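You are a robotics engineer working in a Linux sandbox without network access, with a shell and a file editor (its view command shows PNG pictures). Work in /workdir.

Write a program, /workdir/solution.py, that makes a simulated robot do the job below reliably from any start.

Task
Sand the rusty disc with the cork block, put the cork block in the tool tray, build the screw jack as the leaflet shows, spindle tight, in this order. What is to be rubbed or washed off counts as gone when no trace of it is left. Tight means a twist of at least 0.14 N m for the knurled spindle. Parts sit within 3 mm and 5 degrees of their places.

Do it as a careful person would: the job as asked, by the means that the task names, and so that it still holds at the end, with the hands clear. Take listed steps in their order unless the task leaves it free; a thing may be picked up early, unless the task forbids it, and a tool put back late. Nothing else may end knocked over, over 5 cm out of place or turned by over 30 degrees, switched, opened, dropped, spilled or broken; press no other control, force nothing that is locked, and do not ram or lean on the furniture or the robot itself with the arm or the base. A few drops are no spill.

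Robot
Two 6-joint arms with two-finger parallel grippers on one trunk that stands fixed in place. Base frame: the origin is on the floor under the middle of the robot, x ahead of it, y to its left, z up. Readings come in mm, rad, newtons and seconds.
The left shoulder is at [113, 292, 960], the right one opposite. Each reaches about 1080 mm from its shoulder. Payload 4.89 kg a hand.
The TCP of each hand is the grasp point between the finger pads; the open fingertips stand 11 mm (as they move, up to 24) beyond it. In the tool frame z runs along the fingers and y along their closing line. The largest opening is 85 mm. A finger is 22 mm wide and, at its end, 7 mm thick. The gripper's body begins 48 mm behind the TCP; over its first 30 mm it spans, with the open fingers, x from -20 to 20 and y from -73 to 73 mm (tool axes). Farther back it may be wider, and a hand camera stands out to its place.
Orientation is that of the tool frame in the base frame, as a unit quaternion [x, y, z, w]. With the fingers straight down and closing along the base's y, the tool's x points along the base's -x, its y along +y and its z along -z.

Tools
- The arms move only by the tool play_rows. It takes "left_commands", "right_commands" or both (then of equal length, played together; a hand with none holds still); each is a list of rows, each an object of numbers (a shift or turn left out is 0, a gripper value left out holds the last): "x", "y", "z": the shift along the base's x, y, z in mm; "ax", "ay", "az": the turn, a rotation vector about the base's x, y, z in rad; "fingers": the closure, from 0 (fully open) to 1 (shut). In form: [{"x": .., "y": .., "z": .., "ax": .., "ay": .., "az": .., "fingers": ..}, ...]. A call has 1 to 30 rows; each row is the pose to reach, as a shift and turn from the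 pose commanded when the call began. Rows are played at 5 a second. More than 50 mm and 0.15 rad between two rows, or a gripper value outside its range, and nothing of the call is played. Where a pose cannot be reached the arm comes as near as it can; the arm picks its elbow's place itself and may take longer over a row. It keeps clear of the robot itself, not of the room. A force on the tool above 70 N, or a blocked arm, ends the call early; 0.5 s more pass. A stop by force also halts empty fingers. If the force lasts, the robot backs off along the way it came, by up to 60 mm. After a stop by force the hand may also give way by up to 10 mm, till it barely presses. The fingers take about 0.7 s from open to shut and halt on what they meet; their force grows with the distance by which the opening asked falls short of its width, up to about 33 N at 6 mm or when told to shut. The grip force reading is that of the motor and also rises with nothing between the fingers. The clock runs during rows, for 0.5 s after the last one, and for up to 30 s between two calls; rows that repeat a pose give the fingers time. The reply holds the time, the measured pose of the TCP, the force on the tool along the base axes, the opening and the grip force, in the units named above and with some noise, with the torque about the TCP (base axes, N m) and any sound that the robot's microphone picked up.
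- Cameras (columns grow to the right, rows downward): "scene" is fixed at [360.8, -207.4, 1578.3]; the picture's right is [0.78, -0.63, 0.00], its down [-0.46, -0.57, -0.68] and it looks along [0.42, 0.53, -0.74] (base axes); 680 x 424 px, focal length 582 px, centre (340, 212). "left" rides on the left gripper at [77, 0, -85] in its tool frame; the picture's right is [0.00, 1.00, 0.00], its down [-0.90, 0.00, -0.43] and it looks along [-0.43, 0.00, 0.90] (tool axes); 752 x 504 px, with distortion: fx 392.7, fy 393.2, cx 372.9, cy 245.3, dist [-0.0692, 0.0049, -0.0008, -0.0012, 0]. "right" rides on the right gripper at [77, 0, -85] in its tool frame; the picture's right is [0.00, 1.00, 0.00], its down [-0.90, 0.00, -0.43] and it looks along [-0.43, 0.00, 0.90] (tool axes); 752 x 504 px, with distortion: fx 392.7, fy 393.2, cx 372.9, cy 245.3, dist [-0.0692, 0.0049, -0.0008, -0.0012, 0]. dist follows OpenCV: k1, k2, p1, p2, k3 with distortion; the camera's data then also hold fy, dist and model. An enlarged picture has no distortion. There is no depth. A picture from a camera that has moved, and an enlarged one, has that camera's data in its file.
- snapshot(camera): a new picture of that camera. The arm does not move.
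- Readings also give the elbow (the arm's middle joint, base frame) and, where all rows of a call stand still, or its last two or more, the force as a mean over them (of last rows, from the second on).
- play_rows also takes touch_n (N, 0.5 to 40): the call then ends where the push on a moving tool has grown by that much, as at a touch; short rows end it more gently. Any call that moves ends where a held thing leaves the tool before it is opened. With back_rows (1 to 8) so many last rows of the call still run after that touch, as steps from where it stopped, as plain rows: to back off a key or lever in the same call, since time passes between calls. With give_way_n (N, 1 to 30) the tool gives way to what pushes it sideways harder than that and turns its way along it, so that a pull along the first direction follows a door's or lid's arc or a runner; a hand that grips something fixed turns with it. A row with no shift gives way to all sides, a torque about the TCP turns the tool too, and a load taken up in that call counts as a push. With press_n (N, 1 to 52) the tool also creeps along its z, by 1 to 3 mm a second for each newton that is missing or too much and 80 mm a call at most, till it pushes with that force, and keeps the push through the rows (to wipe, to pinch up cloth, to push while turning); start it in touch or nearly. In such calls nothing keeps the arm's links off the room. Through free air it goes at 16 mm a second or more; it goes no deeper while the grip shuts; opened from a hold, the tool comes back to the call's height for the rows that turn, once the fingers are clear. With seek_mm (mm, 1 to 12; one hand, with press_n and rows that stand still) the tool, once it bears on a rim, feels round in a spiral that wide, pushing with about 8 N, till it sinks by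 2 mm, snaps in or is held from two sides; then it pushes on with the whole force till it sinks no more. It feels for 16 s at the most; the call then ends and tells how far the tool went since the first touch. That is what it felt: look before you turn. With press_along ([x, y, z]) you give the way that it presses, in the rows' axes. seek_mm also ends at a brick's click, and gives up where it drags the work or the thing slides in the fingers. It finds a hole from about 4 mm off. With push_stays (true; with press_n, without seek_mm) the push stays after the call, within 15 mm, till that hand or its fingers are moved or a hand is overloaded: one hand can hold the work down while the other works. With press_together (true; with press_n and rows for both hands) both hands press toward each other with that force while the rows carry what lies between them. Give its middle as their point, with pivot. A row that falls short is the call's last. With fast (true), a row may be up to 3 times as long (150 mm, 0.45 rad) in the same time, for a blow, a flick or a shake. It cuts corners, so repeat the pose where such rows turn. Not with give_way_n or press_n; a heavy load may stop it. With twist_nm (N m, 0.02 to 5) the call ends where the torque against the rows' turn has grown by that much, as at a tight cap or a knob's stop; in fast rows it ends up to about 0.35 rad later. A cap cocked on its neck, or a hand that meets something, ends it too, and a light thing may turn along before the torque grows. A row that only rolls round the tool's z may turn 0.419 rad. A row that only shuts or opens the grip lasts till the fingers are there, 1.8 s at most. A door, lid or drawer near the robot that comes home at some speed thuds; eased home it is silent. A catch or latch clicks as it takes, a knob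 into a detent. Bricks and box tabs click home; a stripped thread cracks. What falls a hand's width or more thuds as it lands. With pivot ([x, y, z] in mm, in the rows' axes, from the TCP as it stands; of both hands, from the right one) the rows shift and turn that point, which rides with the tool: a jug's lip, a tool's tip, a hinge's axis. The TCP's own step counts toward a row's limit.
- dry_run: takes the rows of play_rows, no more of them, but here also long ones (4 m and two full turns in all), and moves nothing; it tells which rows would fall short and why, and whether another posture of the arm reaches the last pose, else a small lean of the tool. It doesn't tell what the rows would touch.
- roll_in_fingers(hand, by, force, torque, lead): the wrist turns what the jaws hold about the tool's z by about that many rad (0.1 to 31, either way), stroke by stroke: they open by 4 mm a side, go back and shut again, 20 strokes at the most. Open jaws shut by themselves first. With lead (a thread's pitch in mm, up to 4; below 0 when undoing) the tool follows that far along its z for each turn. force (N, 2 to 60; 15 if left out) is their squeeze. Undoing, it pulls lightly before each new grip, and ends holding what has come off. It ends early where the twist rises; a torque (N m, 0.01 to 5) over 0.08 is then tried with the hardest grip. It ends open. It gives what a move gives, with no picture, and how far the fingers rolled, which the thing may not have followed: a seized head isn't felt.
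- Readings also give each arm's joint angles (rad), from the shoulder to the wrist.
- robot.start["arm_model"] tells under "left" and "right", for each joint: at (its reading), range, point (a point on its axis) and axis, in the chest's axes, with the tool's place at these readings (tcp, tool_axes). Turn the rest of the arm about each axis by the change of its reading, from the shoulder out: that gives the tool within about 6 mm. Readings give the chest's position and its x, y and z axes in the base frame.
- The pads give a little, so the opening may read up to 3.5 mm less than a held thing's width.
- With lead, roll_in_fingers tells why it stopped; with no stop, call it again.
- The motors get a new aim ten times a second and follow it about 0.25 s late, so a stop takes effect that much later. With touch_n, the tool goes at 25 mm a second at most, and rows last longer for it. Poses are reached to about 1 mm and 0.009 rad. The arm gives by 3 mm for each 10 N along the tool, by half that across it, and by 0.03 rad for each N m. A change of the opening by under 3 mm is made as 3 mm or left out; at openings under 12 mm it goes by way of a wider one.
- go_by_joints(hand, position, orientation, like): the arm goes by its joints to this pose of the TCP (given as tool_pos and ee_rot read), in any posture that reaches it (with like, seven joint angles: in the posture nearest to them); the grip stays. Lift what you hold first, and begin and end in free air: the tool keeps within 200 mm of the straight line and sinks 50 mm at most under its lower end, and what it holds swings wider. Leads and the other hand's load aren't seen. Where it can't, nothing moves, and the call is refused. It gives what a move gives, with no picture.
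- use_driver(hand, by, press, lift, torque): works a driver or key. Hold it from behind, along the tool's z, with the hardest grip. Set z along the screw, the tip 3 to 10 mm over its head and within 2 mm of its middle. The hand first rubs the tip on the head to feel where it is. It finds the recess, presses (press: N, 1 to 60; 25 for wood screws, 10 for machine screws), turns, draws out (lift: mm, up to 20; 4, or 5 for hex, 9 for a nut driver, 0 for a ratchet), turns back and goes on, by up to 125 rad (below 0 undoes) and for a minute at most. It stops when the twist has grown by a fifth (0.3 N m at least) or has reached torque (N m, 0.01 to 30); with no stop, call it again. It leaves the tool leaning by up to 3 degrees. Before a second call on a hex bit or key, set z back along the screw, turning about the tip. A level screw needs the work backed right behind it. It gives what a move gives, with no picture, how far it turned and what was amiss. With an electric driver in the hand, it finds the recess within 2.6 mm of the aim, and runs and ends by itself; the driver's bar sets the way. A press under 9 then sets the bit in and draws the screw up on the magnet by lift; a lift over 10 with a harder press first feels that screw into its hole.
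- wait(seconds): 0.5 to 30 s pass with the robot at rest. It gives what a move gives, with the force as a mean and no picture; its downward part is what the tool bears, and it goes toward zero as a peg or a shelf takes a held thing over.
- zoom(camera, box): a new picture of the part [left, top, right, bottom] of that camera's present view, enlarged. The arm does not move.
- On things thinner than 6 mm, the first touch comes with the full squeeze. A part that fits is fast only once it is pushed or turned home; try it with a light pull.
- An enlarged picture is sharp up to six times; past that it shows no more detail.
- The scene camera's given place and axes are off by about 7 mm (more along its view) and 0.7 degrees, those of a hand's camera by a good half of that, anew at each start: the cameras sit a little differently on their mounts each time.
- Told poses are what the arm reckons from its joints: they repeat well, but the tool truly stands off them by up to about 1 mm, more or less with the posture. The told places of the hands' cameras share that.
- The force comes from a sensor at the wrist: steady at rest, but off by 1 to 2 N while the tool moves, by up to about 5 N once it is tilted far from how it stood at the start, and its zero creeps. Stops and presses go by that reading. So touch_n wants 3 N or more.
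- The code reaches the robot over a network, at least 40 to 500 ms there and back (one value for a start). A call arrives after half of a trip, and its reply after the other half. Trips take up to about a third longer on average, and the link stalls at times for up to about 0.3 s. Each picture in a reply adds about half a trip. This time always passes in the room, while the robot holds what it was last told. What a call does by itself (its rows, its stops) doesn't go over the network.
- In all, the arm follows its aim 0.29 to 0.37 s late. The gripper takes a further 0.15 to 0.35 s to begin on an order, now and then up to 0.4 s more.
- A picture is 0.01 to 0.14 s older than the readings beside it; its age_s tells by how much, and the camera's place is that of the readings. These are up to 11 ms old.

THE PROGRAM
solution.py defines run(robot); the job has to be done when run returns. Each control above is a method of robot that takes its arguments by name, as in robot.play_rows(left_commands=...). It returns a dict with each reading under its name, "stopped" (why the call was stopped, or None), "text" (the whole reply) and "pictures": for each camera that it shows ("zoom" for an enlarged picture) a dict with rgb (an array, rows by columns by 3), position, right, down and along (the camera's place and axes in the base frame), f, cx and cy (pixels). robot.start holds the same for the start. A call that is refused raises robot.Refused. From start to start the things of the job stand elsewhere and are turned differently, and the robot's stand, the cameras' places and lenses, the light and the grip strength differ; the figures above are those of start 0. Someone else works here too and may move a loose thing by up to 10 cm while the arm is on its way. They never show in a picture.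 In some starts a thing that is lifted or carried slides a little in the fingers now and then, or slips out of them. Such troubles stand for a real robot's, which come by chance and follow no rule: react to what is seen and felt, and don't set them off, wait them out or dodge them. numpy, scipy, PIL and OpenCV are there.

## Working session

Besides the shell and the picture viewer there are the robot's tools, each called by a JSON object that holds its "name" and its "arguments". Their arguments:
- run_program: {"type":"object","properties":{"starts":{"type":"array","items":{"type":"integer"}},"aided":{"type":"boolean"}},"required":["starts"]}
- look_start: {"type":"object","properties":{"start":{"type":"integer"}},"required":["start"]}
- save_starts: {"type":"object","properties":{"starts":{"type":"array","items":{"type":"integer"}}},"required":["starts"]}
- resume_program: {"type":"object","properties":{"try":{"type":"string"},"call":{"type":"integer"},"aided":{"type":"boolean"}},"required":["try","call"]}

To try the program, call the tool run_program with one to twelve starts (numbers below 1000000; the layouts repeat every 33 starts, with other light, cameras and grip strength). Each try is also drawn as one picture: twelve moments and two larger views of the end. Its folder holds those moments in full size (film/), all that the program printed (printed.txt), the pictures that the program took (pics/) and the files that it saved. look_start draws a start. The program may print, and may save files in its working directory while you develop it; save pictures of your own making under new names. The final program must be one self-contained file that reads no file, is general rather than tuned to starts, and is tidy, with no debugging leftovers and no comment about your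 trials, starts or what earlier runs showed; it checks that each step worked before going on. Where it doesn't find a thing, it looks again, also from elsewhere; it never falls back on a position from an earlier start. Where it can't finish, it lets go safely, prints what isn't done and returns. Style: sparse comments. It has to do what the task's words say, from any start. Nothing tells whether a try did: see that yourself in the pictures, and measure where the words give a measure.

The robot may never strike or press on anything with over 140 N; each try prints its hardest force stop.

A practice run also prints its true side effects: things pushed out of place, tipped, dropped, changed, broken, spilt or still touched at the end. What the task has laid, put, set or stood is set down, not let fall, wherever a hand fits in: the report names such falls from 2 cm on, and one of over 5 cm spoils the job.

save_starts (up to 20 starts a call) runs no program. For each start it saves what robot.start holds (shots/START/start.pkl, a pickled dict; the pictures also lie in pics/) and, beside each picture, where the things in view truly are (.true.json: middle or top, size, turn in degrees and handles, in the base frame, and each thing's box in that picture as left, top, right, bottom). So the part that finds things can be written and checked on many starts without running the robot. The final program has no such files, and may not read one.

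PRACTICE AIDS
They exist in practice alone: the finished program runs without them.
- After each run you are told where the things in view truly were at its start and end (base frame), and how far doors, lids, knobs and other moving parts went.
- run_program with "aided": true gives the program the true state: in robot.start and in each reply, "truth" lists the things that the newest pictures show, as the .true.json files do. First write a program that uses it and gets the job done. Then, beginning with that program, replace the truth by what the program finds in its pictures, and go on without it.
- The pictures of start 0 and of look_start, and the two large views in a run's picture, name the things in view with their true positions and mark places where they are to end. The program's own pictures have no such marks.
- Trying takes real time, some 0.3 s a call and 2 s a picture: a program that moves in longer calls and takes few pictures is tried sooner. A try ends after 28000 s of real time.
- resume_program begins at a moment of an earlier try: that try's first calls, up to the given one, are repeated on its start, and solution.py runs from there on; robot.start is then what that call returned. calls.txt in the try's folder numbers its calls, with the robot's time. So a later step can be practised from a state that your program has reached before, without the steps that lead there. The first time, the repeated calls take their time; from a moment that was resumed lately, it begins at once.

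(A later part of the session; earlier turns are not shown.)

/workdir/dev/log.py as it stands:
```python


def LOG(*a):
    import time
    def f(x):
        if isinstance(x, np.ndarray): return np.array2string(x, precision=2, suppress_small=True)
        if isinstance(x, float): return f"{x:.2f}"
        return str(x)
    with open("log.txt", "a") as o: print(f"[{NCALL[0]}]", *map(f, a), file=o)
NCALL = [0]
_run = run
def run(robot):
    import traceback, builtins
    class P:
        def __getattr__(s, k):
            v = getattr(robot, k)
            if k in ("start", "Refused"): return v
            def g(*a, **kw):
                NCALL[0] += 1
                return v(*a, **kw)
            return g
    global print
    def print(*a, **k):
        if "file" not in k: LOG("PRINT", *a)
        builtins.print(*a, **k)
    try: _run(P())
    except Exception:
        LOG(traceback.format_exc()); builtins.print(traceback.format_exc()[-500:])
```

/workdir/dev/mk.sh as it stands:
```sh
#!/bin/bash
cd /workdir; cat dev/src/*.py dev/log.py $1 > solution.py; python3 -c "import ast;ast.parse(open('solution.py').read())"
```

```bash
cd /workdir && cat dev/src/g_scene.py dev/src/h_job.py
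```

```text
LOOSE = ("tray", "block", "saddle", "ring", "disc", "spindle")
AREA = lattice(152, 400, 4) + [-84, 44, 0]
OVERVIEW = [(-90, 230, 15), (-90, 30, 15), (-90, -170, 15)]

# For each part: what carries it, the height of its origin over that one's, and how deep it goes in or over.
SEATS = {"spindle": ("body", 84.0, 7.0), "ring": ("body", 97.5, 28.0), "saddle": ("body", 117.0, 17.0),
         "disc": ("saddle", 14.5, 3.0)}
THREAD_TRAVEL = 15.7


def plausible(name):
    return 0.4 if name == "spindle" else 0.5


def squared_up(thing):
    """The pose with a slight tilt taken out, and with the lying spindle's y axis level."""
    if thing.axis[2] > 0.997:
        return thing.at(axes=turn_z(heading(thing.axes[:, 0])))
    if thing.name == "spindle":
        return thing.at(axes=lying(heading(thing.axis), np.arcsin(np.clip(thing.axis[2], -1, 1))))
    return thing


class Scene:
    """What is known of the bench, and the looking that keeps it up to date."""

    def __init__(self, robot):
        self.robot = robot
        self.arms = [Arm(robot, hand) for hand in ("left", "right")]
        self.mount, self.room, self.things = np.zeros(6), [], {}
        self.load, self.width, self.missing = None, 0.0, {}

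    def others(self, name=None):
        return [thing for thing in self.things.values() if thing.name != name]

    def obstacles(self, name=None):
        return self.room + self.others(name)

    def held(self):
        return Thing(self.load.name, self.arm.position + self.arm.axes @ self.load.position,
                     self.arm.axes @ self.load.axes, self.load.shape)

    def check(self, stopped=None):
        if self.load is not None and self.arm.gap < self.width - 5:
            name, self.missing[self.load.name], self.load = self.load.name, self.held().position, None
            raise Trouble(f"the {name} slipped out of the fingers")
        if stopped:
            raise Trouble("a move was stopped: " + stopped[:120])

    def travel(self, q, gap=None):
        path = None if q is None else self.arm.route(q, self.obstacles(), gap or self.arm.gap, self.load)
        if path is None:
            raise Trouble("there is no free way for the arm")
        self.check(self.arm.follow(path, gap))

    def snapshot(self):
        return View(self.robot.snapshot(camera=self.arm.hand)["pictures"][self.arm.hand], self.arm.gap, self.mount)

    def look(self, target, distance, spin=None, slant=0.0, row=-0.19):
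        viewpoints = (self.arm.viewpoint(target, distance + more, spin, slant, row, self.obstacles(), self.load)
                      for more in (0, 40, 100))
        self.travel(next((q for q in viewpoints if q is not None), None), OPEN if self.load is None else None)
        return self.snapshot()

    def recalibrate(self, views):
        self.mount = calibrate([View(view.picture, view.gap) for view in views])
        return [View(view.picture, view.gap, self.mount) for view in views]

    def take_arm(self, target):
        """Works with the arm nearest to the target from now on, and parks the other."""
        self.arm, idle = sorted(self.arms, key=lambda arm: np.linalg.norm(target - arm.kinematics.base))
        park = idle.kinematics.joints(idle.kinematics.base + [405, 110 * idle.kinematics.side, 170], tool_axes(0))
        self.check(idle.follow(idle.route(park, [], OPEN)))

    def find_body(self, aim):
        self.take_arm(aim)
        views = self.recalibrate([self.look(aim, 500, spin, slant)
                                  for spin, slant in ((-1.3, 0.15), (0, 0.55), (0, 0), (1.3, 0.15))])
        grid = aim + lattice(360, 360, 8)
        stances = [(grid + UP * z, spins(4, np.pi / 2)) for z in range(-120, 121, 15)]
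        score, body = scan("body", views, stances, spread=(10, 10, 20, 0.001, 0.001, 0.3), reach=9)
        return (body, views) if score > 0.45 else (None, views)

    def survey(self):
        scene = View(self.robot.start["pictures"]["scene"])
        sight = scene.frame[:, 2]
        aim = scene.eye + sight * (self.robot.start["chest position"][2] - 200 - scene.eye[2]) / sight[2]
        aim[:2] *= min(1.0, 900 / np.hypot(*aim[:2]))
        for angle in (0, -0.35, 0.35, -0.7, 0.7):
            body, views = self.find_body(turn_z(angle) @ aim)
            if body and min(self.arms, key=lambda a: np.linalg.norm(body.position - a.kinematics.base)) is not self.arm:
                body, views = self.find_body(body.position)
            if body:
                break
        else:
            raise Trouble("the jack's body is not to be seen")
        score, holder = scan("holder", views, [(body.position + lattice(240, 240, 4), RESTS["holder"][0][1])], [body])
        if score < 0.4:
            raise Trouble("the disc's holder is not to be seen")
        body = body.at(axes=max(spins(4, axes=body.axes), key=lambda a: (body.position - holder.position) @ a[:, 1]))
        self.room = [Thing("room", body.position, body.axes, ROOM),
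                     Thing("leaflet", body.place([50, 0, 0]), body.axes @ LEAFLET_AXES, LEAFLET)]
        self.things = {"body": body, "holder": holder}
        overview = [self.look(body.place(point), 380) for point in OVERVIEW]
        close = [self.look(body.place([-10, -45, 35]), 215, spin, slant)
                 for spin, slant in ((-1.6, 0.2), (0, 0.75), (0, 0), (1.6, 0.2), (2.9, 0.2))]
        views = self.recalibrate(views + overview + close)[len(views):]
        for name in ("body", "holder"):
            self.things[name] = fit(self.things[name], views, self.others(name), (3, 3, 3, 1e-4, 1e-4, 0.1))
        self.room[0] = self.room[0].at(self.things["body"].position)
        self.things["disc"] = Thing("disc", self.things["holder"].place([0, 0, 23.5]), self.things["holder"].axes)
        for name in ("rack", "tray", "block", "saddle", "ring", "spindle"):
            self.find(name, views=views[:3])

    def stances(self, name, points):
        """Where a thing may rest over these points: on the table, on something flat, or on the jack."""
        ground = np.column_stack([points[:, :2], np.full(len(points), self.room[0].position[2])])
        floors, others = np.zeros(len(points)), self.others(name)
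        for height, other in product((4, 20, 28), others if name in HOLDS else []):
            floors[other.distance(ground + (height - 1) * UP) < 0] = height
        stances = []
        for height, turns in RESTS[name]:
            positions = ground + np.outer(floors + height, UP)
            free = np.min([other.distance(positions) for other in others], axis=0) > min(height / 2, 10) - 3
            stances.append((positions[free], turns))
        if name in SEATS and SEATS[name][0] in self.things:
            stances.append((self.seat(name).position + np.outer(np.arange(0, 32, 3), UP), spins(1)))
        return stances

    def seat(self, name):
        carrier, height, _ = SEATS[name]
        return Thing(name, self.things[carrier].place(height * UP), self.things["body"].axes)

    def sweeps(self, near, views):
        if views:
            yield views
        if near is not None:
            yield [self.look(np.r_[near[:2], self.room[0].position[2] + 15], 330, row=-0.1)]
        if not views:
            yield [self.look(self.room[0].place(point), 380) for point in OVERVIEW]
        for x, slant, spin in ((-170, 0.45, 0), (-30, 0.1, None)):
            for y in (-230, -70, 90, 250, 400):
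                yield [self.look(self.room[0].place([x, y, 15]), 270, spin, slant, row=-0.1)]

    def find(self, name, near=None, views=()):
        self.things.pop(name, None)
        self.missing[name] = near
        for views in self.sweeps(near, views):
            stances = self.stances(name, self.room[0].place(AREA))
            score, thing = scan(name, views, stances, self.others(), spread=(5, 5, 2.5, 0.1, 0.1, 0.3))
            if score > plausible(name) + 0.1 and len(views) > 1:
                self.note(thing, views)
            elif score < 0.25 or not self.examine(thing):
                continue
            del self.missing[name]
            return
        raise Trouble(f"the {name} is not to be seen")

    def note(self, thing, views):
        thing = squared_up(thing)
        if thing.axis[2] == 1:
            thing = fit(thing, views, self.others(thing.name), (2, 2, 2, 1e-4, 1e-4, 0.1), reach=2)
        self.things[thing.name] = thing

    def examine(self, thing):
        """Looks closely from two sides, and notes the thing if it is about where it is expected."""
        name, others = thing.name, self.others(thing.name)
        self.things[name] = thing
        spin = wrap(heading(-self.arm.axes[:, 0]) - heading(thing.position - self.arm.kinematics.base))
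        views = [self.look(thing.position, 200, s, 0.4, row=-0.05) for s in (spin, spin - np.copysign(1.8, spin))]
        del self.things[name]
        spread = (5, 5, 5, 0.15, 0.15, 0.3)
        found = fit(thing, views, others, spread)
        score = likeness(found, views, others)
        if score < plausible(name) + 0.15:
            stances = self.stances(name, thing.position + lattice(15, 15, 3))
            score, found = max((score, found), scan(name, views, stances, others, spread=spread), key=lambda r: r[0])
        if score > plausible(name):
            self.note(found, views)
        return score > plausible(name)

    def confirm(self, thing):
        if not self.examine(thing):
            self.find(thing.name, thing.position)

    def update(self, name, view, play=3.0):
        """Corrects a thing's pose from one view; False where the view shows that it is no longer there."""
        thing, others = self.things[name], self.others(name) + ([self.held()] if self.load else [])
        if len(visible_outline(view, thing, others)[0]) < 0.3 * len(thing.shape.edges):
            return True
        tilt = 1e-4 if thing.axis[2] > 0.999 else 0.03
        found = fit(thing, [view], others, (play, play, 0.3, tilt, tilt, play / 40), reach=play + 1)
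        if likeness(found, [view], others) < plausible(name) - 0.1:
            return False
        self.things[name] = squared_up(found)
        return True


STROKE = (18.0, 6.0)
TWIST = 0.25


class Job(Scene):
    def __init__(self, robot):
        super().__init__(robot)
        self.sanded = self.tight = False

    def planner(self, name=None):
        return Planner(self.arm, self.obstacles(name))

    def go_near(self, position, axes, gap=None):
        self.travel(self.arm.kinematics.joints(position, axes), gap)

    def recheck_load(self, view):
        """Measures how the thing sits in the fingers; it can slide and swivel only between the pads."""
        expected, axes, name = self.held(), self.arm.axes, self.load.name
        options = {"spread": (1.5, 0.15, 1.5, 0.01, 0.08, 0.01), "frame": axes}
        thing = fit(expected, [view], reach=3, **options)
        score = likeness(thing, [view])
        if score < plausible(name) + 0.1:
            positions = expected.position + lattice(14, 14, 2) @ axes[:, [0, 2, 1]].T
            turns = [turn(axes[:, 1] * angle) @ expected.axes for angle in np.arange(-0.9, 0.91, 0.1)]
            score, thing = max((score, thing), scan(name, [view], [(positions, turns)], **options), key=lambda r: r[0])
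        LOG("inhand", name, score, (thing.position - expected.position) @ axes, np.degrees(turn_between(expected.axes, thing.axes) @ axes))
        if score > plausible(name) - 0.15:
            self.load = Thing(name, (thing.position - self.arm.position) @ axes, axes.T @ thing.axes)

    def pick(self, name, errands, holds=HOLDS):
        """Takes a thing so that it can be brought to one goal of each errand; False where no hold serves."""
        if self.load is not None:
            return True
        for attempt in range(4):
            plan = self.planner(name).choose(self.things[name], holds[name], [errand() for errand in errands])
            if plan is None:
                return False
            hold, pose, gap = plan
            position, axes = hand_for(hold.load, pose)
            self.go_near(position - STANDOFF * axes[:, 2], axes, gap)
            view = self.snapshot()
            watched = [n for n in LOOSE if n == name or (attempt == 0 and n in self.things and not self.on_jack(n))]
            moved = [n for n in watched if not self.update(n, view)]
            for other in moved:
                self.find(other, self.things[other].position)
            if not moved:
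                break
        else:
            raise Trouble(f"the {name} is not where it was seen")
        thing = self.things[name]
        pose = min(alike(thing), key=lambda p: np.linalg.norm(turn_between(pose.axes, p.axes)))
        position, axes = hand_for(hold.load, pose)
        LOG("pick", name, "cost", hold.cost, "gap", gap, "z", axes[:, 2], "at", thing.position, thing.axis)
        self.missing[name] = thing.position
        self.check(self.arm.line(position - 45 * axes[:, 2], axes))
        self.check(self.arm.line(position - 8 * axes[:, 2], axes, step=5, touch_n=6))
        self.check(self.arm.line(position, axes, step=3, rest=1, touch_n=6))
        self.arm.settle(position, axes)
        self.arm.grip(0)
        if abs(self.arm.gap - hold.width + 1) > 3.5:
            self.arm.grip(gap)
            raise Trouble(f"the fingers did not close on the {name}")
        del self.things[name], self.missing[name]
        self.width, self.load = hold.width, hold.load.at(hold.load.position + (position - self.arm.position) @ axes * [1, 0, 1])
        self.check(self.arm.line(position + 40 * UP, axes, step=10, rest=1))
        self.recheck_load(self.snapshot())
        return True

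    def lower(self, errand, carrier=None):
        """Brings the held thing down on its goal until it touches; gives the goal and the hand's pose for it."""
        for _ in range(4):
            _, goal = self.planner().way_to_put(self.load, self.width, errand(), self.arm.q)
            if goal is None:
                raise Misheld(f"the {self.load.name} cannot be brought there as it is held")
            position, axes = hand_for(self.load, goal.pose)
            self.go_near(position + (goal.entry + 28) * UP, axes)
            view = self.snapshot()
            self.recheck_load(view)
            if carrier and not self.update(carrier, view, 3.0 if carrier == "tray" else 0.5):
                if carrier == "tray":
                    self.find(carrier, self.things[carrier].position)
                    continue
            goal = min(errand(), key=lambda g: np.linalg.norm(g.pose.position - goal.pose.position)
                       + 100 * np.linalg.norm(turn_between(g.pose.axes, goal.pose.axes)))
            LOG("lower", self.load.name, "shift", hand_for(self.load, goal.pose)[0] - position, "z", axes[:, 2])
            if np.linalg.norm(turn_between(axes, hand_for(self.load, goal.pose)[1])) < 0.06:
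                break
        position, axes = hand_for(self.load, goal.pose)
        above = position + (goal.entry + 5) * UP
        self.check(self.arm.line(above, axes, step=5, rest=1, touch_n=6))
        self.arm.settle(above, axes)
        self.arm.line(position - 4 * UP, axes, step=1.5, touch_n=5)
        self.check()
        LOG("touch", self.arm.position - position, self.arm.force)
        return goal, position, axes

    def release(self):
        thing, self.load = self.held(), None
        self.things[thing.name], self.missing[thing.name] = thing, thing.position
        self.arm.grip(min(self.width + 12, OPEN))
        self.check(self.arm.line(self.arm.position - 50 * self.arm.axes[:, 2], step=10))
        del self.missing[thing.name]
        self.confirm(thing)

    def free_places(self, name):
        """Goals on the open table; the spindle lies with its thread away from the arm, as it is best taken."""
        room, others, goals = self.room[0], self.others(name), []
        near = self.things[name].position if name in self.things else self.held().position
        for point in room.place(lattice(50, 280, 25) + [-85, 100, RESTS[name][0][0]]):
            space = min(other.distance(point + np.outer([-10, 0, 20], UP)).min() for other in others)
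            if space > 45:
                inward = heading(self.arm.kinematics.base - point)
                turns = [lying(inward + a) for a in (0, 0.5, -0.5)] if name == "spindle" else spins(8, axes=room.axes)
                cost = np.linalg.norm(point - near) / 400 + max(90 - space, 0) / 15
                goals += [Goal(Thing(name, point, axes), cost=cost) for axes in turns]
        return goals

    def set_down(self):
        name = self.load.name
        places = self.free_places(name)
        self.lower(lambda: places)
        self.release()

    def shift(self, name):
        """Moves a thing to a free place."""
        if not self.pick(name, [lambda: self.free_places(name)], SHIFTS):
            return False
        self.set_down()
        return True

    def take(self, name, errands):
        """Takes a thing for the errands, after moving it or its neighbours where there is too little room."""
        for _ in range(3):
            if self.pick(name, errands):
                return
            if not any(self.shift(other) for other in self.in_the_way(name, errands)):
                break
        raise Trouble(f"there is no way to take the {name}")

    def in_the_way(self, name, errands):
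        for other in ("spindle", "saddle", "ring", "block"):
            if other != name and other in self.things and not self.on_jack(other) and not (other == "block" and self.sanded):
                planner = Planner(self.arm, [thing for thing in self.obstacles(name) if thing.name != other])
                if planner.choose(self.things[name], HOLDS[name], [errand() for errand in errands]):
                    yield other
        yield name

    def on_jack(self, name):
        offset = self.things["body"].local(self.things[name].position)
        return np.hypot(*offset[:2]) < 12 and offset[2] > 70

    def sanding_places(self):
        disc = self.things["disc"]
        sway = [(x, y, 0) for x, y in corners(STROKE[0] + 2, STROKE[1] + 2)]
        return [Goal(Thing("block", disc.position + 19.5 * UP, axes), sway=sway) for axes in spins(24, axes=disc.axes)]

    def tray_places(self):
        tray = self.things["tray"]
        return [Goal(Thing("block", tray.place([x, y, 20]), axes), cost=np.hypot(x, y) / 20)
                for x, y, axes in product((0, -12, 12), (0, -6, 6), spins(2, axes=tray.axes))]

    def warmth_of_disc(self, q):
        self.travel(q)
        view, disc = self.snapshot(), self.things["disc"]
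        points = disc.place(spots(np.arange(2, 23, 2.5), 3.5))
        return sample(cv2.GaussianBlur(view.chroma.sum(axis=2), (0, 0), 1.5), view.project(points))

    def rub(self, rounds):
        goal, position, axes = self.lower(self.sanding_places)
        if abs(self.arm.position[2] - position[2]) > 3.5:
            raise Trouble("the block did not come to rest on the disc")
        phases = np.arange(1, 31) * 2 * np.pi / 30
        offsets = np.column_stack([STROKE[0] * np.sin(5 * phases), STROKE[1] * np.sin(phases), 0 * phases])
        for _ in range(rounds):
            middle = np.r_[position[:2], self.arm.position[2]]
            self.check(self.arm.play([(middle + goal.pose.axes @ offset, axes) for offset in offsets],
                                     press_n=12, press_along=[0, 0, -1]))
        self.check(self.arm.line(position + 35 * UP, axes, step=10))

    def sand(self):
        if self.sanded:
            return
        self.take("block", [self.sanding_places, self.tray_places])
        q = self.arm.viewpoint(self.things["disc"].position, 230, None, 0.15, -0.36, self.obstacles(), self.load)
        before = None
        for rounds in (3, 2, 2, 2, 3, 3, 3):
            self.rub(rounds)
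            warmth = self.warmth_of_disc(q)
            LOG("rust", np.percentile(warmth, [5, 50, 95, 100]), before is not None and np.percentile(before - warmth, [5, 50, 95, 100]))
            if before is not None and np.median(warmth) < 0.3 and np.percentile(before - warmth, 95) < 0.03:
                self.sanded = True
                return
            before = warmth
        raise Trouble("the rust does not come off")

    def stowed(self):
        if "block" not in self.things:
            return False
        block = self.things["block"]
        feet = self.things["tray"].local(block.place([(x, y, -16) for x, y in corners(40, 24)]))
        return (abs(feet - 4 * UP) < [62, 47, 4]).all()

    def stow(self):
        if not self.stowed():
            self.take("block", [self.tray_places])
            self.lower(self.tray_places, "tray")
            self.release()
            if not self.stowed():
                raise Trouble("the block does not lie in the tray")

    def seated(self, name, above=0.0):
        if name not in self.things:
            return False
        thing = self.things[name]
        offset = thing.position - self.seat(name).position
        LOG("seated?", name, offset, np.degrees(np.arccos(thing.axis[2])))
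        return np.hypot(*offset[:2]) < 1.8 and -2 < offset[2] < 2 + above and thing.axis[2] > 0.997

    def insert(self, name, above=0.0):
        carrier, _, entry = SEATS[name]

        def places():
            seat = self.seat(name)
            return [Goal(pose, entry) for pose in alike(seat.at(seat.position + above * UP))]

        self.take(name, [places])
        _, position, axes = self.lower(places, carrier)
        if self.arm.position[2] - position[2] > 2.6:
            self.arm.play([(self.arm.position, self.arm.axes)] * 4, press_n=9, seek_mm=3, press_along=[0, 0, -1])
            self.check()
            LOG("seek", self.arm.position - position, self.arm.force)
            if self.arm.position[2] - position[2] > 2.6:
                raise Trouble(f"the {name} did not go into its place")
        self.release()

    def screw(self):
        if self.tight:
            return
        if "spindle" not in self.things or not self.on_jack("spindle"):
            self.insert("spindle", THREAD_TRAVEL)
        if not self.on_jack("spindle"):
            raise Trouble("the spindle does not stand in the body")
        spindle, seat = self.things["spindle"], self.seat("spindle")
        hold = next(top_holds("spindle", 40, -5))
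        ways = self.planner("spindle").ways_to_take(seat.at(np.r_[seat.position[:2], spindle.position[2]]), hold)
        _, _, pose, gap = min(ways, key=lambda way: way[0])
        position, axes = hand_for(hold.load, pose)
        self.go_near(position + 50 * UP, axes, gap)
        self.check(self.arm.line(position, axes, step=5, rest=1, touch_n=6))
        self.arm.settle(position, axes)
        for _ in range(3):
            reply = self.arm.note(self.robot.roll_in_fingers(hand=self.arm.hand, by=31, lead=4, torque=TWIST))
            LOG("roll", reply["stopped"], reply["text"][-200:], self.arm.position - position)
            if reply["stopped"]:
                break
        self.check(self.arm.line(self.arm.position + 55 * UP, step=10))
        self.confirm(spindle.at(np.r_[seat.position[:2], spindle.position[2] + self.arm.position[2] - 55 - position[2]]))
        self.tight = "torque asked" in (reply["stopped"] or "") and self.seated("spindle")
        if not self.tight:
            raise Trouble("the spindle is not home and tight")

    def stack(self, name):
        if not self.seated(name):
            self.insert(name)
            if not self.seated(name):
                raise Trouble(f"the {name} does not sit in its place")

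    def review(self):
        for name in ("tray", "block", "saddle", "disc"):
            self.confirm(self.things[name])
        self.stow()
        self.stack("saddle")
        self.stack("disc")

    def back_off(self):
        """Rises clear of whatever the hand is at."""
        way = UP if self.load is not None else -self.arm.axes[:, 2]
        if self.load is None and self.arm.gap < 10:
            self.arm.grip(20)
        if self.room and clearance(self.arm.spheres(self.arm.q, self.arm.gap, self.load), self.obstacles()) < 25:
            self.arm.line(self.arm.position + 45 * way, step=10)

    def attempt(self, step):
        for _ in range(6):
            try:
                self.check()
                for name, near in list(self.missing.items()):
                    self.find(name, near)
                try:
                    step()
                except Misheld:
                    self.set_down()
                    raise
                return True
            except (Trouble, self.robot.Refused) as trouble:
                print("Trying again:", trouble)
                self.back_off()
        return False

    def withdraw(self):
        if self.load is not None:
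            self.missing = {}
            self.attempt(lambda: self.load is None or self.set_down())
        if self.room and self.load is None:
            self.missing = {}
            self.attempt(lambda: self.look(self.room[0].place([-60, 0, 15]), 400))


def run(robot):
    job = Job(robot)
    steps = [("find the things", job.survey),
             ("sand the disc", job.sand),
             ("put the block in the tray", job.stow),
             ("screw the spindle in tight", job.screw),
             ("put the ring on the spindle", lambda: job.stack("ring")),
             ("put the saddle on the spindle", lambda: job.stack("saddle")),
             ("lay the disc in the saddle", lambda: job.stack("disc")),
             ("check the result", job.review)]
    while steps and job.attempt(steps[0][1]):
        LOG("done", steps[0][0])
        steps.pop(0)
    job.withdraw()
    print("Not done: " + "; ".join(title for title, _ in steps) if steps else "The job is done.")
```

```bash
cd /workdir && cat dev/S.py dev/t9.py dev/par.sh dev/mont.py dev/t5.py; ls runs | tail -30
```

```text
import glob,sys,os,json,time,pickle
sys.path.insert(0,'/workdir/dev')
for _f in sorted(glob.glob('/workdir/dev/src/*.py')): exec(compile(open(_f).read(),_f,'exec'))
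import util
LOG=lambda *a: None
from util import load,truth,save,start
np.set_printoptions(precision=2,suppress=True,linewidth=170)
DS={int(d.split('start')[1]):d for d in glob.glob('/workdir/runs/01[123]_start*')}
DS=dict(sorted(DS.items()))
NAMES={'block':'cork block','disc':'rusty disc','ring':'thrust ring','saddle':'jack saddle','spindle':'knurled spindle','tray':'tool tray'}
def pics(s): return [load(f) for f in sorted(glob.glob(DS[s]+'/pics/*.png')) if '/000_' not in f]
def mounts():
    f='/workdir/dev/mounts.pkl'
    return pickle.load(open(f,'rb')) if os.path.exists(f) else {}
def views(s):
    m=mounts().get(s,np.zeros(6)); return [View(p,85,m) for p in pics(s)]
def draw(view,things,others=(),z=1,box=None,mask=False):
    im=cv2.resize(view.rgb,None,fx=z,fy=z,interpolation=cv2.INTER_CUBIC)
    if mask: im=(im*(0.5+0.5*cv2.resize(view.free,None,fx=z,fy=z))[...,None]+60*(1-cv2.resize(view.free,None,fx=z,fy=z))[...,None]*[0,1,0]).astype(np.uint8)
    for t in things:
        P=t.place(t.shape.outline(t.local(view.eye))[:,:3]); P=P[view.sees(P,[t,*others])]
        if len(P):
          for u in (view.project(P)+0.5)*z-0.5: cv2.circle(im,(int(round(u[0])),int(round(u[1]))),1,(0,255,0),-1)
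    return im
def crop(view,thing,things=None,others=(),size=400,half=None):
    half=half or thing.shape.extent*0.95
    r=half*view.focal[0]/((thing.position-view.eye)@view.frame[:,2]); c=view.project(thing.position+(UP*25 if thing.name=='body' else 0)); z=size/2/r
    M=np.array([[z,0,size/2-c[0]*z],[0,z,size/2-c[1]*z]])
    im=cv2.warpAffine(view.rgb,M,(size,size),flags=cv2.INTER_CUBIC)
    im=np.clip(im*(150/max(np.percentile(im,90),60)),0,255).astype(np.uint8) if np.percentile(im,90)<150 else im
    for t in (things if things is not None else [thing]):
        P=t.place(t.shape.outline(t.local(view.eye))[:,:3]); P=P[view.sees(P,[t,*others])]
        if len(P):
          for u in view.project(P)*z+M[:,2]: cv2.circle(im,(int(round(u[0])),int(round(u[1]))),1,(0,255,0),-1)
    return im
from S import *
F=pickle.load(open('dev/fits.pkl','rb'))
class R:
    def __init__(s,st): s.start=st
for s in [int(a) for a in sys.argv[1:]] or DS:
    V=views(s); st=start(s); J=Job(R(st)); B,y=util.body(s); W=turn_z(np.radians(y))
    t0=time.time(); aim=B+[100,-150,20]
    sc,body=scan("body",V[:4],[(aim+lattice(360,360,8)+UP*z,spins(4,np.pi/2)) for z in range(-120,121,15)],spread=(10,10,20,.001,.001,.3),reach=9)
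    sc2,h=scan("holder",V[:4],[(body.position+lattice(240,240,4),RESTS["holder"][0][1])],[body])
    line=f'{s:2d} body {sc:.2f} {np.linalg.norm(body.position-B):.1f} hol {sc2:.2f} {time.time()-t0:.0f}s'
    J.arm=J.arms[int(B[1]<0)]; J.things={n:squared_up(Thing(n,*v)) for n,v in F[s].items()}; J.things['disc']=J.things['disc'].at(axes=W)
    if 'tray' not in J.things: J.things['tray']=scan('tray',V[:4],[(B+AREA@W.T,RESTS['tray'][0][1])])[1]
    if s==32: J.things['spindle']=squared_up(scan('spindle',V[1:4],[(B+AREA@W.T+20*UP,RESTS['spindle'][0][1])],J.others('spindle'))[1])
    J.room=[Thing("room",B,W,ROOM),Thing("leaflet",B+W@[50,0,0],W@LEAFLET_AXES,LEAFLET)]
    def seat(n,ab=0):
        se=J.seat(n); return [Goal(p,SEATS[n][2]) for p in alike(se.at(se.position+ab*UP))]
    for n in ['block','spindle','ring','saddle','disc']:
        t0=time.time()
        er=[J.sanding_places,J.tray_places] if n=='block' else [lambda:seat(n,THREAD_TRAVEL*(n=='spindle'))]
        p=J.planner(n).choose(J.things[n],HOLDS[n],[e() for e in er])
        if p is None:
            line+=f' | {n[:3]} NONE'
            for o in J.in_the_way(n,er):
                p=J.planner(o).choose(J.things[o],SHIFTS[o],[J.free_places(o)]); line+=f' shift {o[:3]} '+(f'w{p[0].width} g{p[2]:.0f}' if p else 'FAIL')
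                if p: break
        else:
            a=hand_for(p[0].load,p[1])[1]; line+=f' | {n[:3]} c{p[0].cost:.1f} l{np.degrees(np.arccos(-a[2,2])):.0f} g{p[2]-p[0].width:.0f}'
        line+=f' {time.time()-t0:.0f}s'
        J.things[n]=J.seat(n) if n!='block' else J.tray_places()[0].pose
    print(line,flush=True)
#!/bin/bash
python3 $1 0 1 2 3 4 5 6 7 8 9 10 11 > dev/a.txt 2>&1 & python3 $1 12 13 14 15 17 18 19 20 23 27 31 32 > dev/b.txt 2>&1; wait; cat dev/a.txt dev/b.txt
import sys,cv2,numpy as np,os
out=sys.argv[1]; cols=int(sys.argv[2]); W=int(sys.argv[3]); fs=sys.argv[4:]
ims=[]
for f in fs:
    im=cv2.imread(f); H=int(W*504/752)
    s=min(W/im.shape[1],H/im.shape[0])
    im=cv2.resize(im,None,fx=s,fy=s,interpolation=cv2.INTER_AREA if s<1 else cv2.INTER_CUBIC)
    c=np.zeros((H,W,3),np.uint8); c[:min(H,im.shape[0]),:min(W,im.shape[1])]=im[:H,:W]
    p=f.split('/'); cv2.putText(c,(p[1][4:]+' ' if len(p)>3 else '')+p[-1][:-4],(5,16),0,0.5,(0,255,0),1); ims.append(c)
while len(ims)%cols: ims.append(ims[0]*0)
cv2.imwrite(out,np.vstack([np.hstack(ims[i:i+cols]) for i in range(0,len(ims),cols)]))
from S import *
F=pickle.load(open('dev/fits.pkl','rb')); ims=[]
for a in sys.argv[1:]:
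    s,k,i=a.split(':'); s=int(s); V=views(s); th={n:Thing(n,*v) for n,v in F[s].items()}
    o=[x for x in th.values() if x.name!=k]
    ims.append(crop(V[int(i)],th[k],others=o,size=480))
save('dev/m.png',ims,4)
006_start2
006_start8
007_start2
008_start2
009_start2
010_start2
011_start4
011_start8
012_start0
012_start1
012_start10
012_start11
012_start12
012_start13
012_start2
012_start3
012_start5
012_start6
012_start7
012_start9
013_start14
013_start15
013_start17
013_start18
013_start19
013_start20
013_start23
013_start27
013_start31
013_start32
```

```bash
cd /workdir && dev/mk.sh && echo built
```

```text
built
```

{"name": "run_program", "arguments": {"starts": [2]}}

```text
start 2: the program ran to its end; ended at 442 s after 182 calls; force stops 0; side effects: none; picture: runs/014_start2/film.png
truly, at the start (base frame, mm): cork block middle [720.0, 290.0, 756.0], turned -175.0 degrees; rusty disc middle [805.0, 175.0, 763.0], turned 0.0 degrees; tool tray top [687.0, 154.0, 744.0], turned 4.0 degrees; thrust ring middle [754.0, 485.0, 773.0], turned -97.0 degrees; jack saddle middle [800.0, 393.0, 754.0], turned -83.0 degrees; knurled spindle middle [672.0, 375.0, 760.0], turned 35.0 degrees; vice screw bar middle [430.0, 585.0, 846.0], turned to 0.0 degrees (shut 0.0, open 200.0); vice jaw middle [430.0, 660.0, 870.0], slid to 0.0 (shut 0.0, open 80.0); tool tray middle [687.0, 154.0, 747.0], turned 4.0 degrees
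truly, at the end (base frame, mm): cork block middle [689.0, 152.0, 760.0], turned -87.0 degrees; rusty disc middle [806.0, 175.0, 764.0], turned 1.0 degrees; tool tray top [687.0, 154.0, 744.0], turned 4.0 degrees; thrust ring middle [754.0, 485.0, 773.0], turned -97.0 degrees; jack saddle middle [800.0, 393.0, 754.0], turned -83.0 degrees; knurled spindle middle [820.0, 310.0, 826.0], turned 80.0 degrees; jack leaflet middle [999.0, 348.0, 873.0], turned -90.0 degrees; tool tray middle [687.0, 154.0, 747.0], turned 4.0 degrees; top tool cabinet drawer middle [769.0, -400.0, 872.0], slid to 0.0 (shut 0.0, open 375.0)
truly, parts that move: vice screw bar turns from 0 (shut) to 200 (open) degrees: 0 at the start, 0 to 0 on the way, 0 at the end; vice jaw slides from 0 (shut) to 80 (open) mm: 0 at the start, 0 to 0 on the way, 0 at the end; top tool cabinet drawer slides from 0 (shut) to 375 (open) mm: 0 at the start, 0 to 0 on the way, 0 at the end
Trying again: a move was stopped: stopped in row 3 (left hand): the force on the tool changed by as much as was asked; the commanded pose now lies on the 
Trying again: a move was stopped: stopped in row 3 (left hand): the force on the tool changed by as much as was asked; the commanded pose now lies on the 
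solution.py:1194: RuntimeWarning: invalid value encountered in arccos
  LOG("seated?", name, offset, np.degrees(np.arccos(thing.axis[2])))
Trying again: a move was stopped: stopped in row 8 (left hand): the force on the tool changed by as much as was asked; the commanded pose now lies on the 
Trying again: a move was stopped: stopped in row 3 (left hand): the force on the tool changed by as much as was asked; the commanded pose now lies on the 
Trying again: a move was stopped: stopped in row 3 (left hand): the force on the tool changed by as much as was asked; the commanded pose now lies on the 
Trying again: a move was stopped: stopped in row 3 (left hand): the force on the tool changed by as much as was asked; the commanded pose now lies on the 
Not done: put the ring on the spindle; put the saddle on the spindle; lay the disc in the saddle; check the result
```

```bash
cd /workdir && cat runs/014_start2/log.txt; sed -n 1,200p runs/014_start2/calls.txt | cut -c1-200 | tail -70
```

```text
[29] done find the things
[31] pick block cost 0.00 gap 64 z [ 0.  0. -1.] at [720.3  289.75 755.01] [0. 0. 1.]
[40] inhand block 0.83 [-0.08  0.02  0.1 ] [ 0.05 -2.32  0.06]
[42] inhand block 0.82 [ 0.13 -0.01  0.07] [-0.01  0.57 -0.15]
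[42] lower block shift [-0.04  0.    0.07] z [-0.04 -0.01 -1.  ]
[47] touch [-0.05  0.1   0.03] [-0.4 -0.3  1.6]
[53] rust [0.11 0.13 0.16 0.17] False
[55] inhand block 0.83 [-0.16 -0.04 -0.17] [-0.08 -1.25 -0.12]
[55] lower block shift [ 0.18  0.11 -0.18] z [-0.03 -0.01 -1.  ]
[60] touch [-0.02 -0.22 -0.89] [-0.1  0.   0.8]
[65] rust [0.11 0.13 0.16 0.18] [-0.01  0.    0.01  0.01]
[65] done sand the disc
[67] inhand block 0.86 [-0.03  0.   -1.  ] [-0.07 -1.18  0.21]
[67] lower block shift [ 0.98 -1.16 -0.68] z [ 0.   -0.05 -1.  ]
[72] touch [ 0.32 -0.09 -3.6 ] [ 0.  -0.1 -0.3]
[78] done put the block in the tray
[80] pick spindle cost 0.04 gap 56 z [ 0.6   0.42 -0.68] at [674.27 376.93 759.04] [-0.82 -0.58 -0.03]
[89] inhand spindle 0.63 [-0.62  0.06  0.85] [ 0.21  0.37 -0.21]
[91] inhand spindle 0.75 [-0.21 -0.21 -0.52] [-0.23 -1.86  0.21]
[91] lower spindle shift [-0.42 -0.74 -0.23] z [-0.18 -0.68 -0.71]
[96] touch [-0.15 -0.19  5.48] [-0.1 -3.2 -2.4]
[97] seek [-0.25 -1.29  0.68] [ 2.  -1.2 -3.4]
[109] roll None , 1.801, 1.578, 1.571, -0.061]
right_elbow: [-33.9, -407.0, 1374.0]
chest position: [-0.1, 0.1, 960.1]
chest axes: [[1.0, 0.0, 0.0], [0.0, 1.0, 0.0], [0.0, 0.0, 1.0]]
fingers rolled: 18.326
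strokes: 7 [ 0.56  0.28 -9.66]
[110] roll the twist at the wrist rose to the torque asked for  1374.0]
chest position: [-0.1, 0.1, 960.1]
chest axes: [[1.0, 0.0, 0.0], [0.0, 1.0, 0.0], [0.0, 0.0, 1.0]]
fingers rolled: 6.65
strokes: 5
stopped: the twist at the wrist rose to the torque asked for [ -0.24   0.08 -13.76]
[115] seated? spindle [0.6  0.04 0.29] 0.00
[115] done screw the spindle in tight
[115] seated? ring [-65.62 175.47 -63.8 ] 0.00
[117] pick ring cost 0.00 gap 48 z [ 0.  0. -1.] at [754.   485.28 773.17] [0. 0. 1.]
[120] PRINT Trying again: a move was stopped: stopped in row 3 (left hand): the force on the tool changed by as much as was asked; the commanded pose now lies on the 
[127] seated? ring [-65.5  175.55 -64.89] 0.00
[129] pick ring cost 0.00 gap 48 z [ 0.  0. -1.] at [753.96 485.56 772.13] [0. 0. 1.]
[132] PRINT Trying again: a move was stopped: stopped in row 3 (left hand): the force on the tool changed by as much as was asked; the commanded pose now lies on the 
[139] seated? ring [-65.45 175.68 -64.43] nan
[141] pick ring cost 0.00 gap 48 z [ 0.  0. -1.] at [754.12 485.85 772.57] [0. 0. 1.]
[143] PRINT Trying again: a move was stopped: stopped in row 8 (left hand): the force on the tool changed by as much as was asked; the commanded pose now lies on the 
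[150] seated? ring [-65.54 175.43 -64.35] 0.00
[152] pick ring cost 0.00 gap 48 z [ 0.  0. -1.] at [753.8  485.65 772.63] [0. 0. 1.]
[155] PRINT Trying again: a move was stopped: stopped in row 3 (left hand): the force on the tool changed by as much as was asked; the commanded pose now lies on the 
[162] seated? ring [-65.45 175.39 -64.35] 0.00
[164] pick ring cost 0.00 gap 48 z [ 0.  0. -1.] at [754.2  485.7  772.65] [0. 0. 1.]
[167] PRINT Trying again: a move was stopped: stopped in row 3 (left hand): the force on the tool changed by as much as was asked; the commanded pose now lies on the 
[174] seated? ring [-65.57 175.39 -64.57] 0.00
[176] pick ring cost 0.00 gap 48 z [ 0.  0. -1.] at [753.74 485.49 772.43] [0. 0. 1.]
[179] PRINT Trying again: a move was stopped: stopped in row 3 (left hand): the force on the tool changed by as much as was asked; the commanded pose now lies on the 
[182] PRINT Not done: put the ring on the spindle; put the saddle on the spindle; lay the disc in the saddle; check the result
113 336.9 s snapshot
114 341.8 s play_rows
115 342.0 s snapshot
116 344.4 s play_rows
117 344.6 s snapshot
118 345.8 s play_rows
119 348.2 s play_rows
120 349.5 s play_rows
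121 351.3 s play_rows
122 354.3 s play_rows
123 354.5 s snapshot
124 356.5 s play_rows
125 356.6 s snapshot
126 360.5 s play_rows
127 360.6 s snapshot
128 362.1 s play_rows
129 362.3 s snapshot
130 363.5 s play_rows
131 365.9 s play_rows
132 367.1 s play_rows
133 368.9 s play_rows
134 371.8 s play_rows
135 371.9 s snapshot
136 373.9 s play_rows
137 374.1 s snapshot
138 378.0 s play_rows
139 378.1 s snapshot
140 380.2 s play_rows
141 380.4 s snapshot
142 381.6 s play_rows
143 384.3 s play_rows
144 386.1 s play_rows
145 388.7 s play_rows
146 388.9 s snapshot
147 390.9 s play_rows
148 391.0 s snapshot
149 394.9 s play_rows
150 395.1 s snapshot
151 397.2 s play_rows
152 397.3 s snapshot
153 398.5 s play_rows
154 400.9 s play_rows
155 402.2 s play_rows
156 404.0 s play_rows
157 406.8 s play_rows
158 406.9 s snapshot
159 408.9 s play_rows
160 409.1 s snapshot
161 413.0 s play_rows
162 413.1 s snapshot
163 414.6 s play_rows
164 414.8 s snapshot
165 416.0 s play_rows
166 418.4 s play_rows
167 419.6 s play_rows
168 421.4 s play_rows
169 424.1 s play_rows
170 424.2 s snapshot
171 426.2 s play_rows
172 426.4 s snapshot
173 430.3 s play_rows
174 430.4 s snapshot
175 432.5 s play_rows
176 432.6 s snapshot
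177 433.9 s play_rows
178 436.2 s play_rows
179 437.5 s play_rows
180 439.3 s play_rows
181 442.0 s play_rows
182 442.1 s snapshot
```

View /workdir/runs/014_start2/film.png

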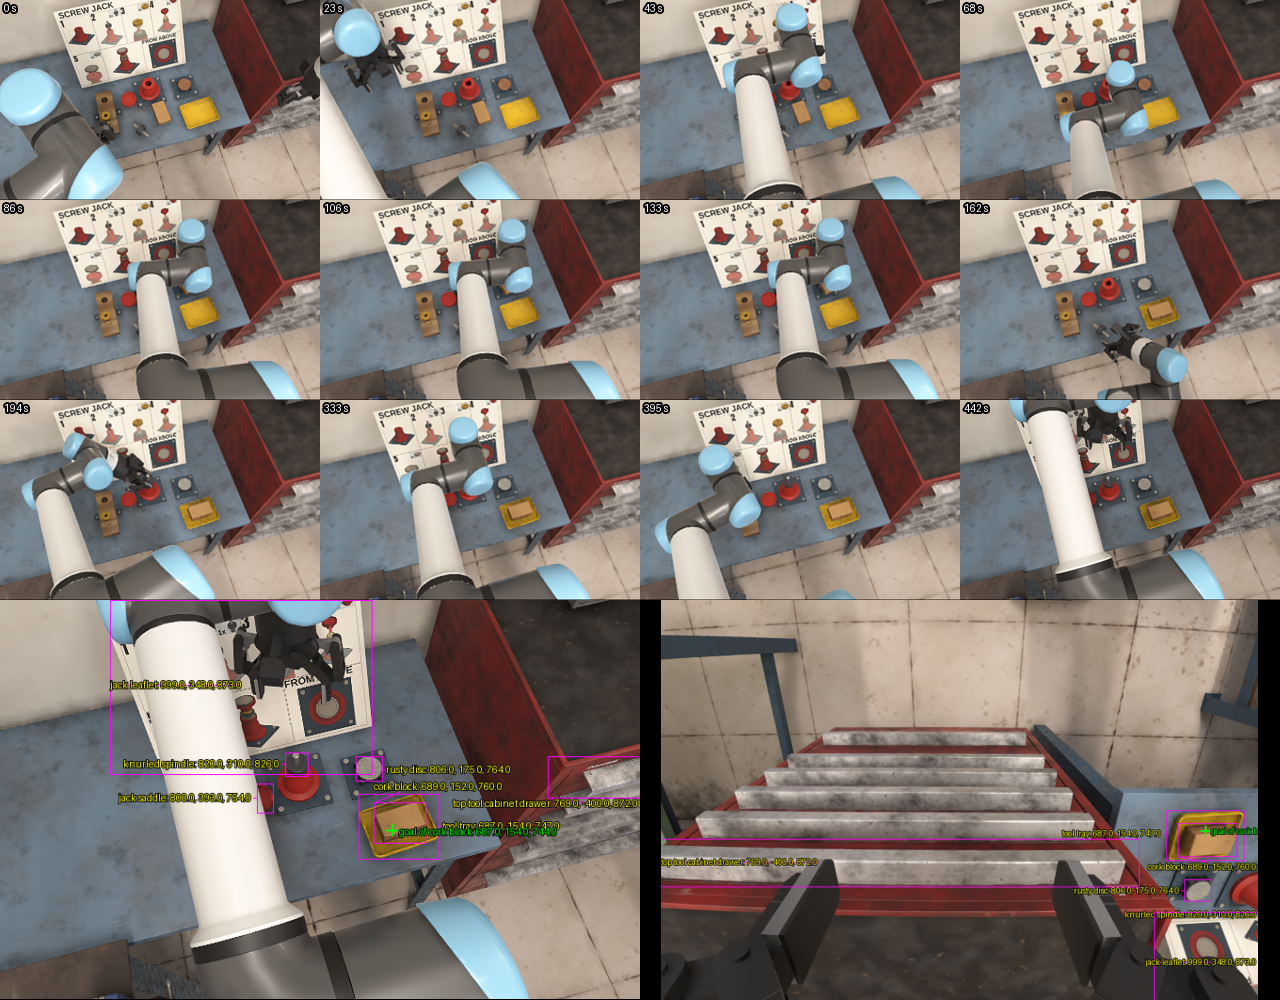

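```bash
cd /workdir && ls runs/014_start2/pics | tr '\n' ' '; ls runs/014_start2 runs/014_start2/film; python3 dev/mont.py dev/m.png 2 752 runs/014_start2/pics/117_left.png runs/014_start2/pics/123_left.png runs/014_start2/pics/125_left.png runs/014_start2/pics/129_left.png
```

```text
000_left.json 000_left.png 000_right.json 000_right.png 000_scene.json 000_scene.png 004_left.json 004_left.png 006_left.json 006_left.png 008_left.json 008_left.png 011_left.json 011_left.png 014_left.json 014_left.png 016_left.json 016_left.png 018_left.json 018_left.png 021_left.json 021_left.png 024_left.json 024_left.png 026_left.json 026_left.png 029_left.json 029_left.png 031_left.json 031_left.png 034_left.json 034_left.png 036_left.json 036_left.png 039_left.json 039_left.png 050_left.json 050_left.png 052_left.json 052_left.png 068_left.json 068_left.png 070_left.json 070_left.png 083_left.json 083_left.png 085_left.json 085_left.png 096_left.json 096_left.png 098_left.json 098_left.png 101_left.json 101_left.png 111_left.json 111_left.png 114_left.json 114_left.png 125_left.json 125_left.png 128_left.json 128_left.png 140_left.json 140_left.png 142_left.json 142_left.png 144_left.json 144_left.png 151_left.json 151_left.png 153_left.json 153_left.png 155_left.json 155_left.png 157_left.json 157_left.png 164_left.json 164_left.png 166_left.json 166_left.png 168_left.json 168_left.png 170_left.json 170_left.png 175_left.json 175_left.png 177_left.json 177_left.png 180_left.json 180_left.png 182_left.json 182_left.png 188_left.json 188_left.png 190_left.json 190_left.png 192_left.json 192_left.png 194_left.json 194_left.png 201_left.json 201_left.png 203_left.json 203_left.png 205_left.json 205_left.png 207_left.json 207_left.png 214_left.json 214_left.png runs/014_start2:
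calls.txt
film
film.png
log.txt
pics
printed.txt
solution.py

runs/014_start2/film:
00_0s.png
01_23s.png
02_43s.png
03_68s.png
04_86s.png
05_106s.png
06_133s.png
07_162s.png
08_194s.png
09_333s.png
10_395s.png
11_442s.png[ WARN:0@0.007] global loadsave.cpp:275 findDecoder imread_('runs/014_start2/pics/117_left.png'): can't open/read file: check file path/integrity
Traceback (most recent call last):
  File "/workdir/dev/mont.py", line 6, in <module>
    s=min(W/im.shape[1],H/im.shape[0])
            ^^^^^^^^
AttributeError: 'NoneType' object has no attribute 'shape'
```

```bash
cd /workdir; head -40 runs/014_start2/calls.txt | cut -c1-150; cat runs/014_start2/printed.txt | head; P=runs/014_start2/pics; python3 dev/mont.py dev/m.png 2 752 $P/144_left.png $P/151_left.png $P/153_left.png $P/157_left.png
```

```text
1 2.6 s play_rows
2 6.1 s play_rows
3 6.2 s snapshot
4 9.2 s play_rows
5 9.3 s snapshot
6 11.1 s play_rows
7 11.2 s snapshot
8 14.9 s play_rows
9 15.1 s snapshot
10 23.0 s play_rows
11 23.2 s snapshot
12 25.5 s play_rows
13 25.6 s snapshot
14 27.9 s play_rows
15 28.1 s snapshot
16 32.2 s play_rows
17 32.4 s snapshot
18 36.1 s play_rows
19 36.3 s snapshot
20 38.9 s play_rows
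21 39.0 s snapshot
22 42.5 s play_rows
23 42.7 s snapshot
24 45.6 s play_rows
25 46.0 s snapshot
26 55.7 s play_rows
27 55.9 s snapshot
28 60.6 s play_rows
29 60.7 s snapshot
30 63.0 s play_rows
31 63.1 s snapshot
32 64.5 s play_rows
33 66.8 s play_rows
34 68.4 s play_rows
35 69.6 s play_rows
36 70.8 s play_rows
37 72.0 s play_rows
38 74.0 s play_rows
39 75.8 s play_rows
40 75.9 s snapshot
Trying again: a move was stopped: stopped in row 3 (left hand): the force on the tool changed by as much as was asked; the commanded pose now lies on the 
Trying again: a move was stopped: stopped in row 3 (left hand): the force on the tool changed by as much as was asked; the commanded pose now lies on the 
solution.py:1194: RuntimeWarning: invalid value encountered in arccos
  LOG("seated?", name, offset, np.degrees(np.arccos(thing.axis[2])))
Trying again: a move was stopped: stopped in row 8 (left hand): the force on the tool changed by as much as was asked; the commanded pose now lies on the 
Trying again: a move was stopped: stopped in row 3 (left hand): the force on the tool changed by as much as was asked; the commanded pose now lies on the 
Trying again: a move was stopped: stopped in row 3 (left hand): the force on the tool changed by as much as was asked; the commanded pose now lies on the 
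Trying again: a move was stopped: stopped in row 3 (left hand): the force on the tool changed by as much as was asked; the commanded pose now lies on the 
Not done: put the ring on the spindle; put the saddle on the spindle; lay the disc in the saddle; check the result
```

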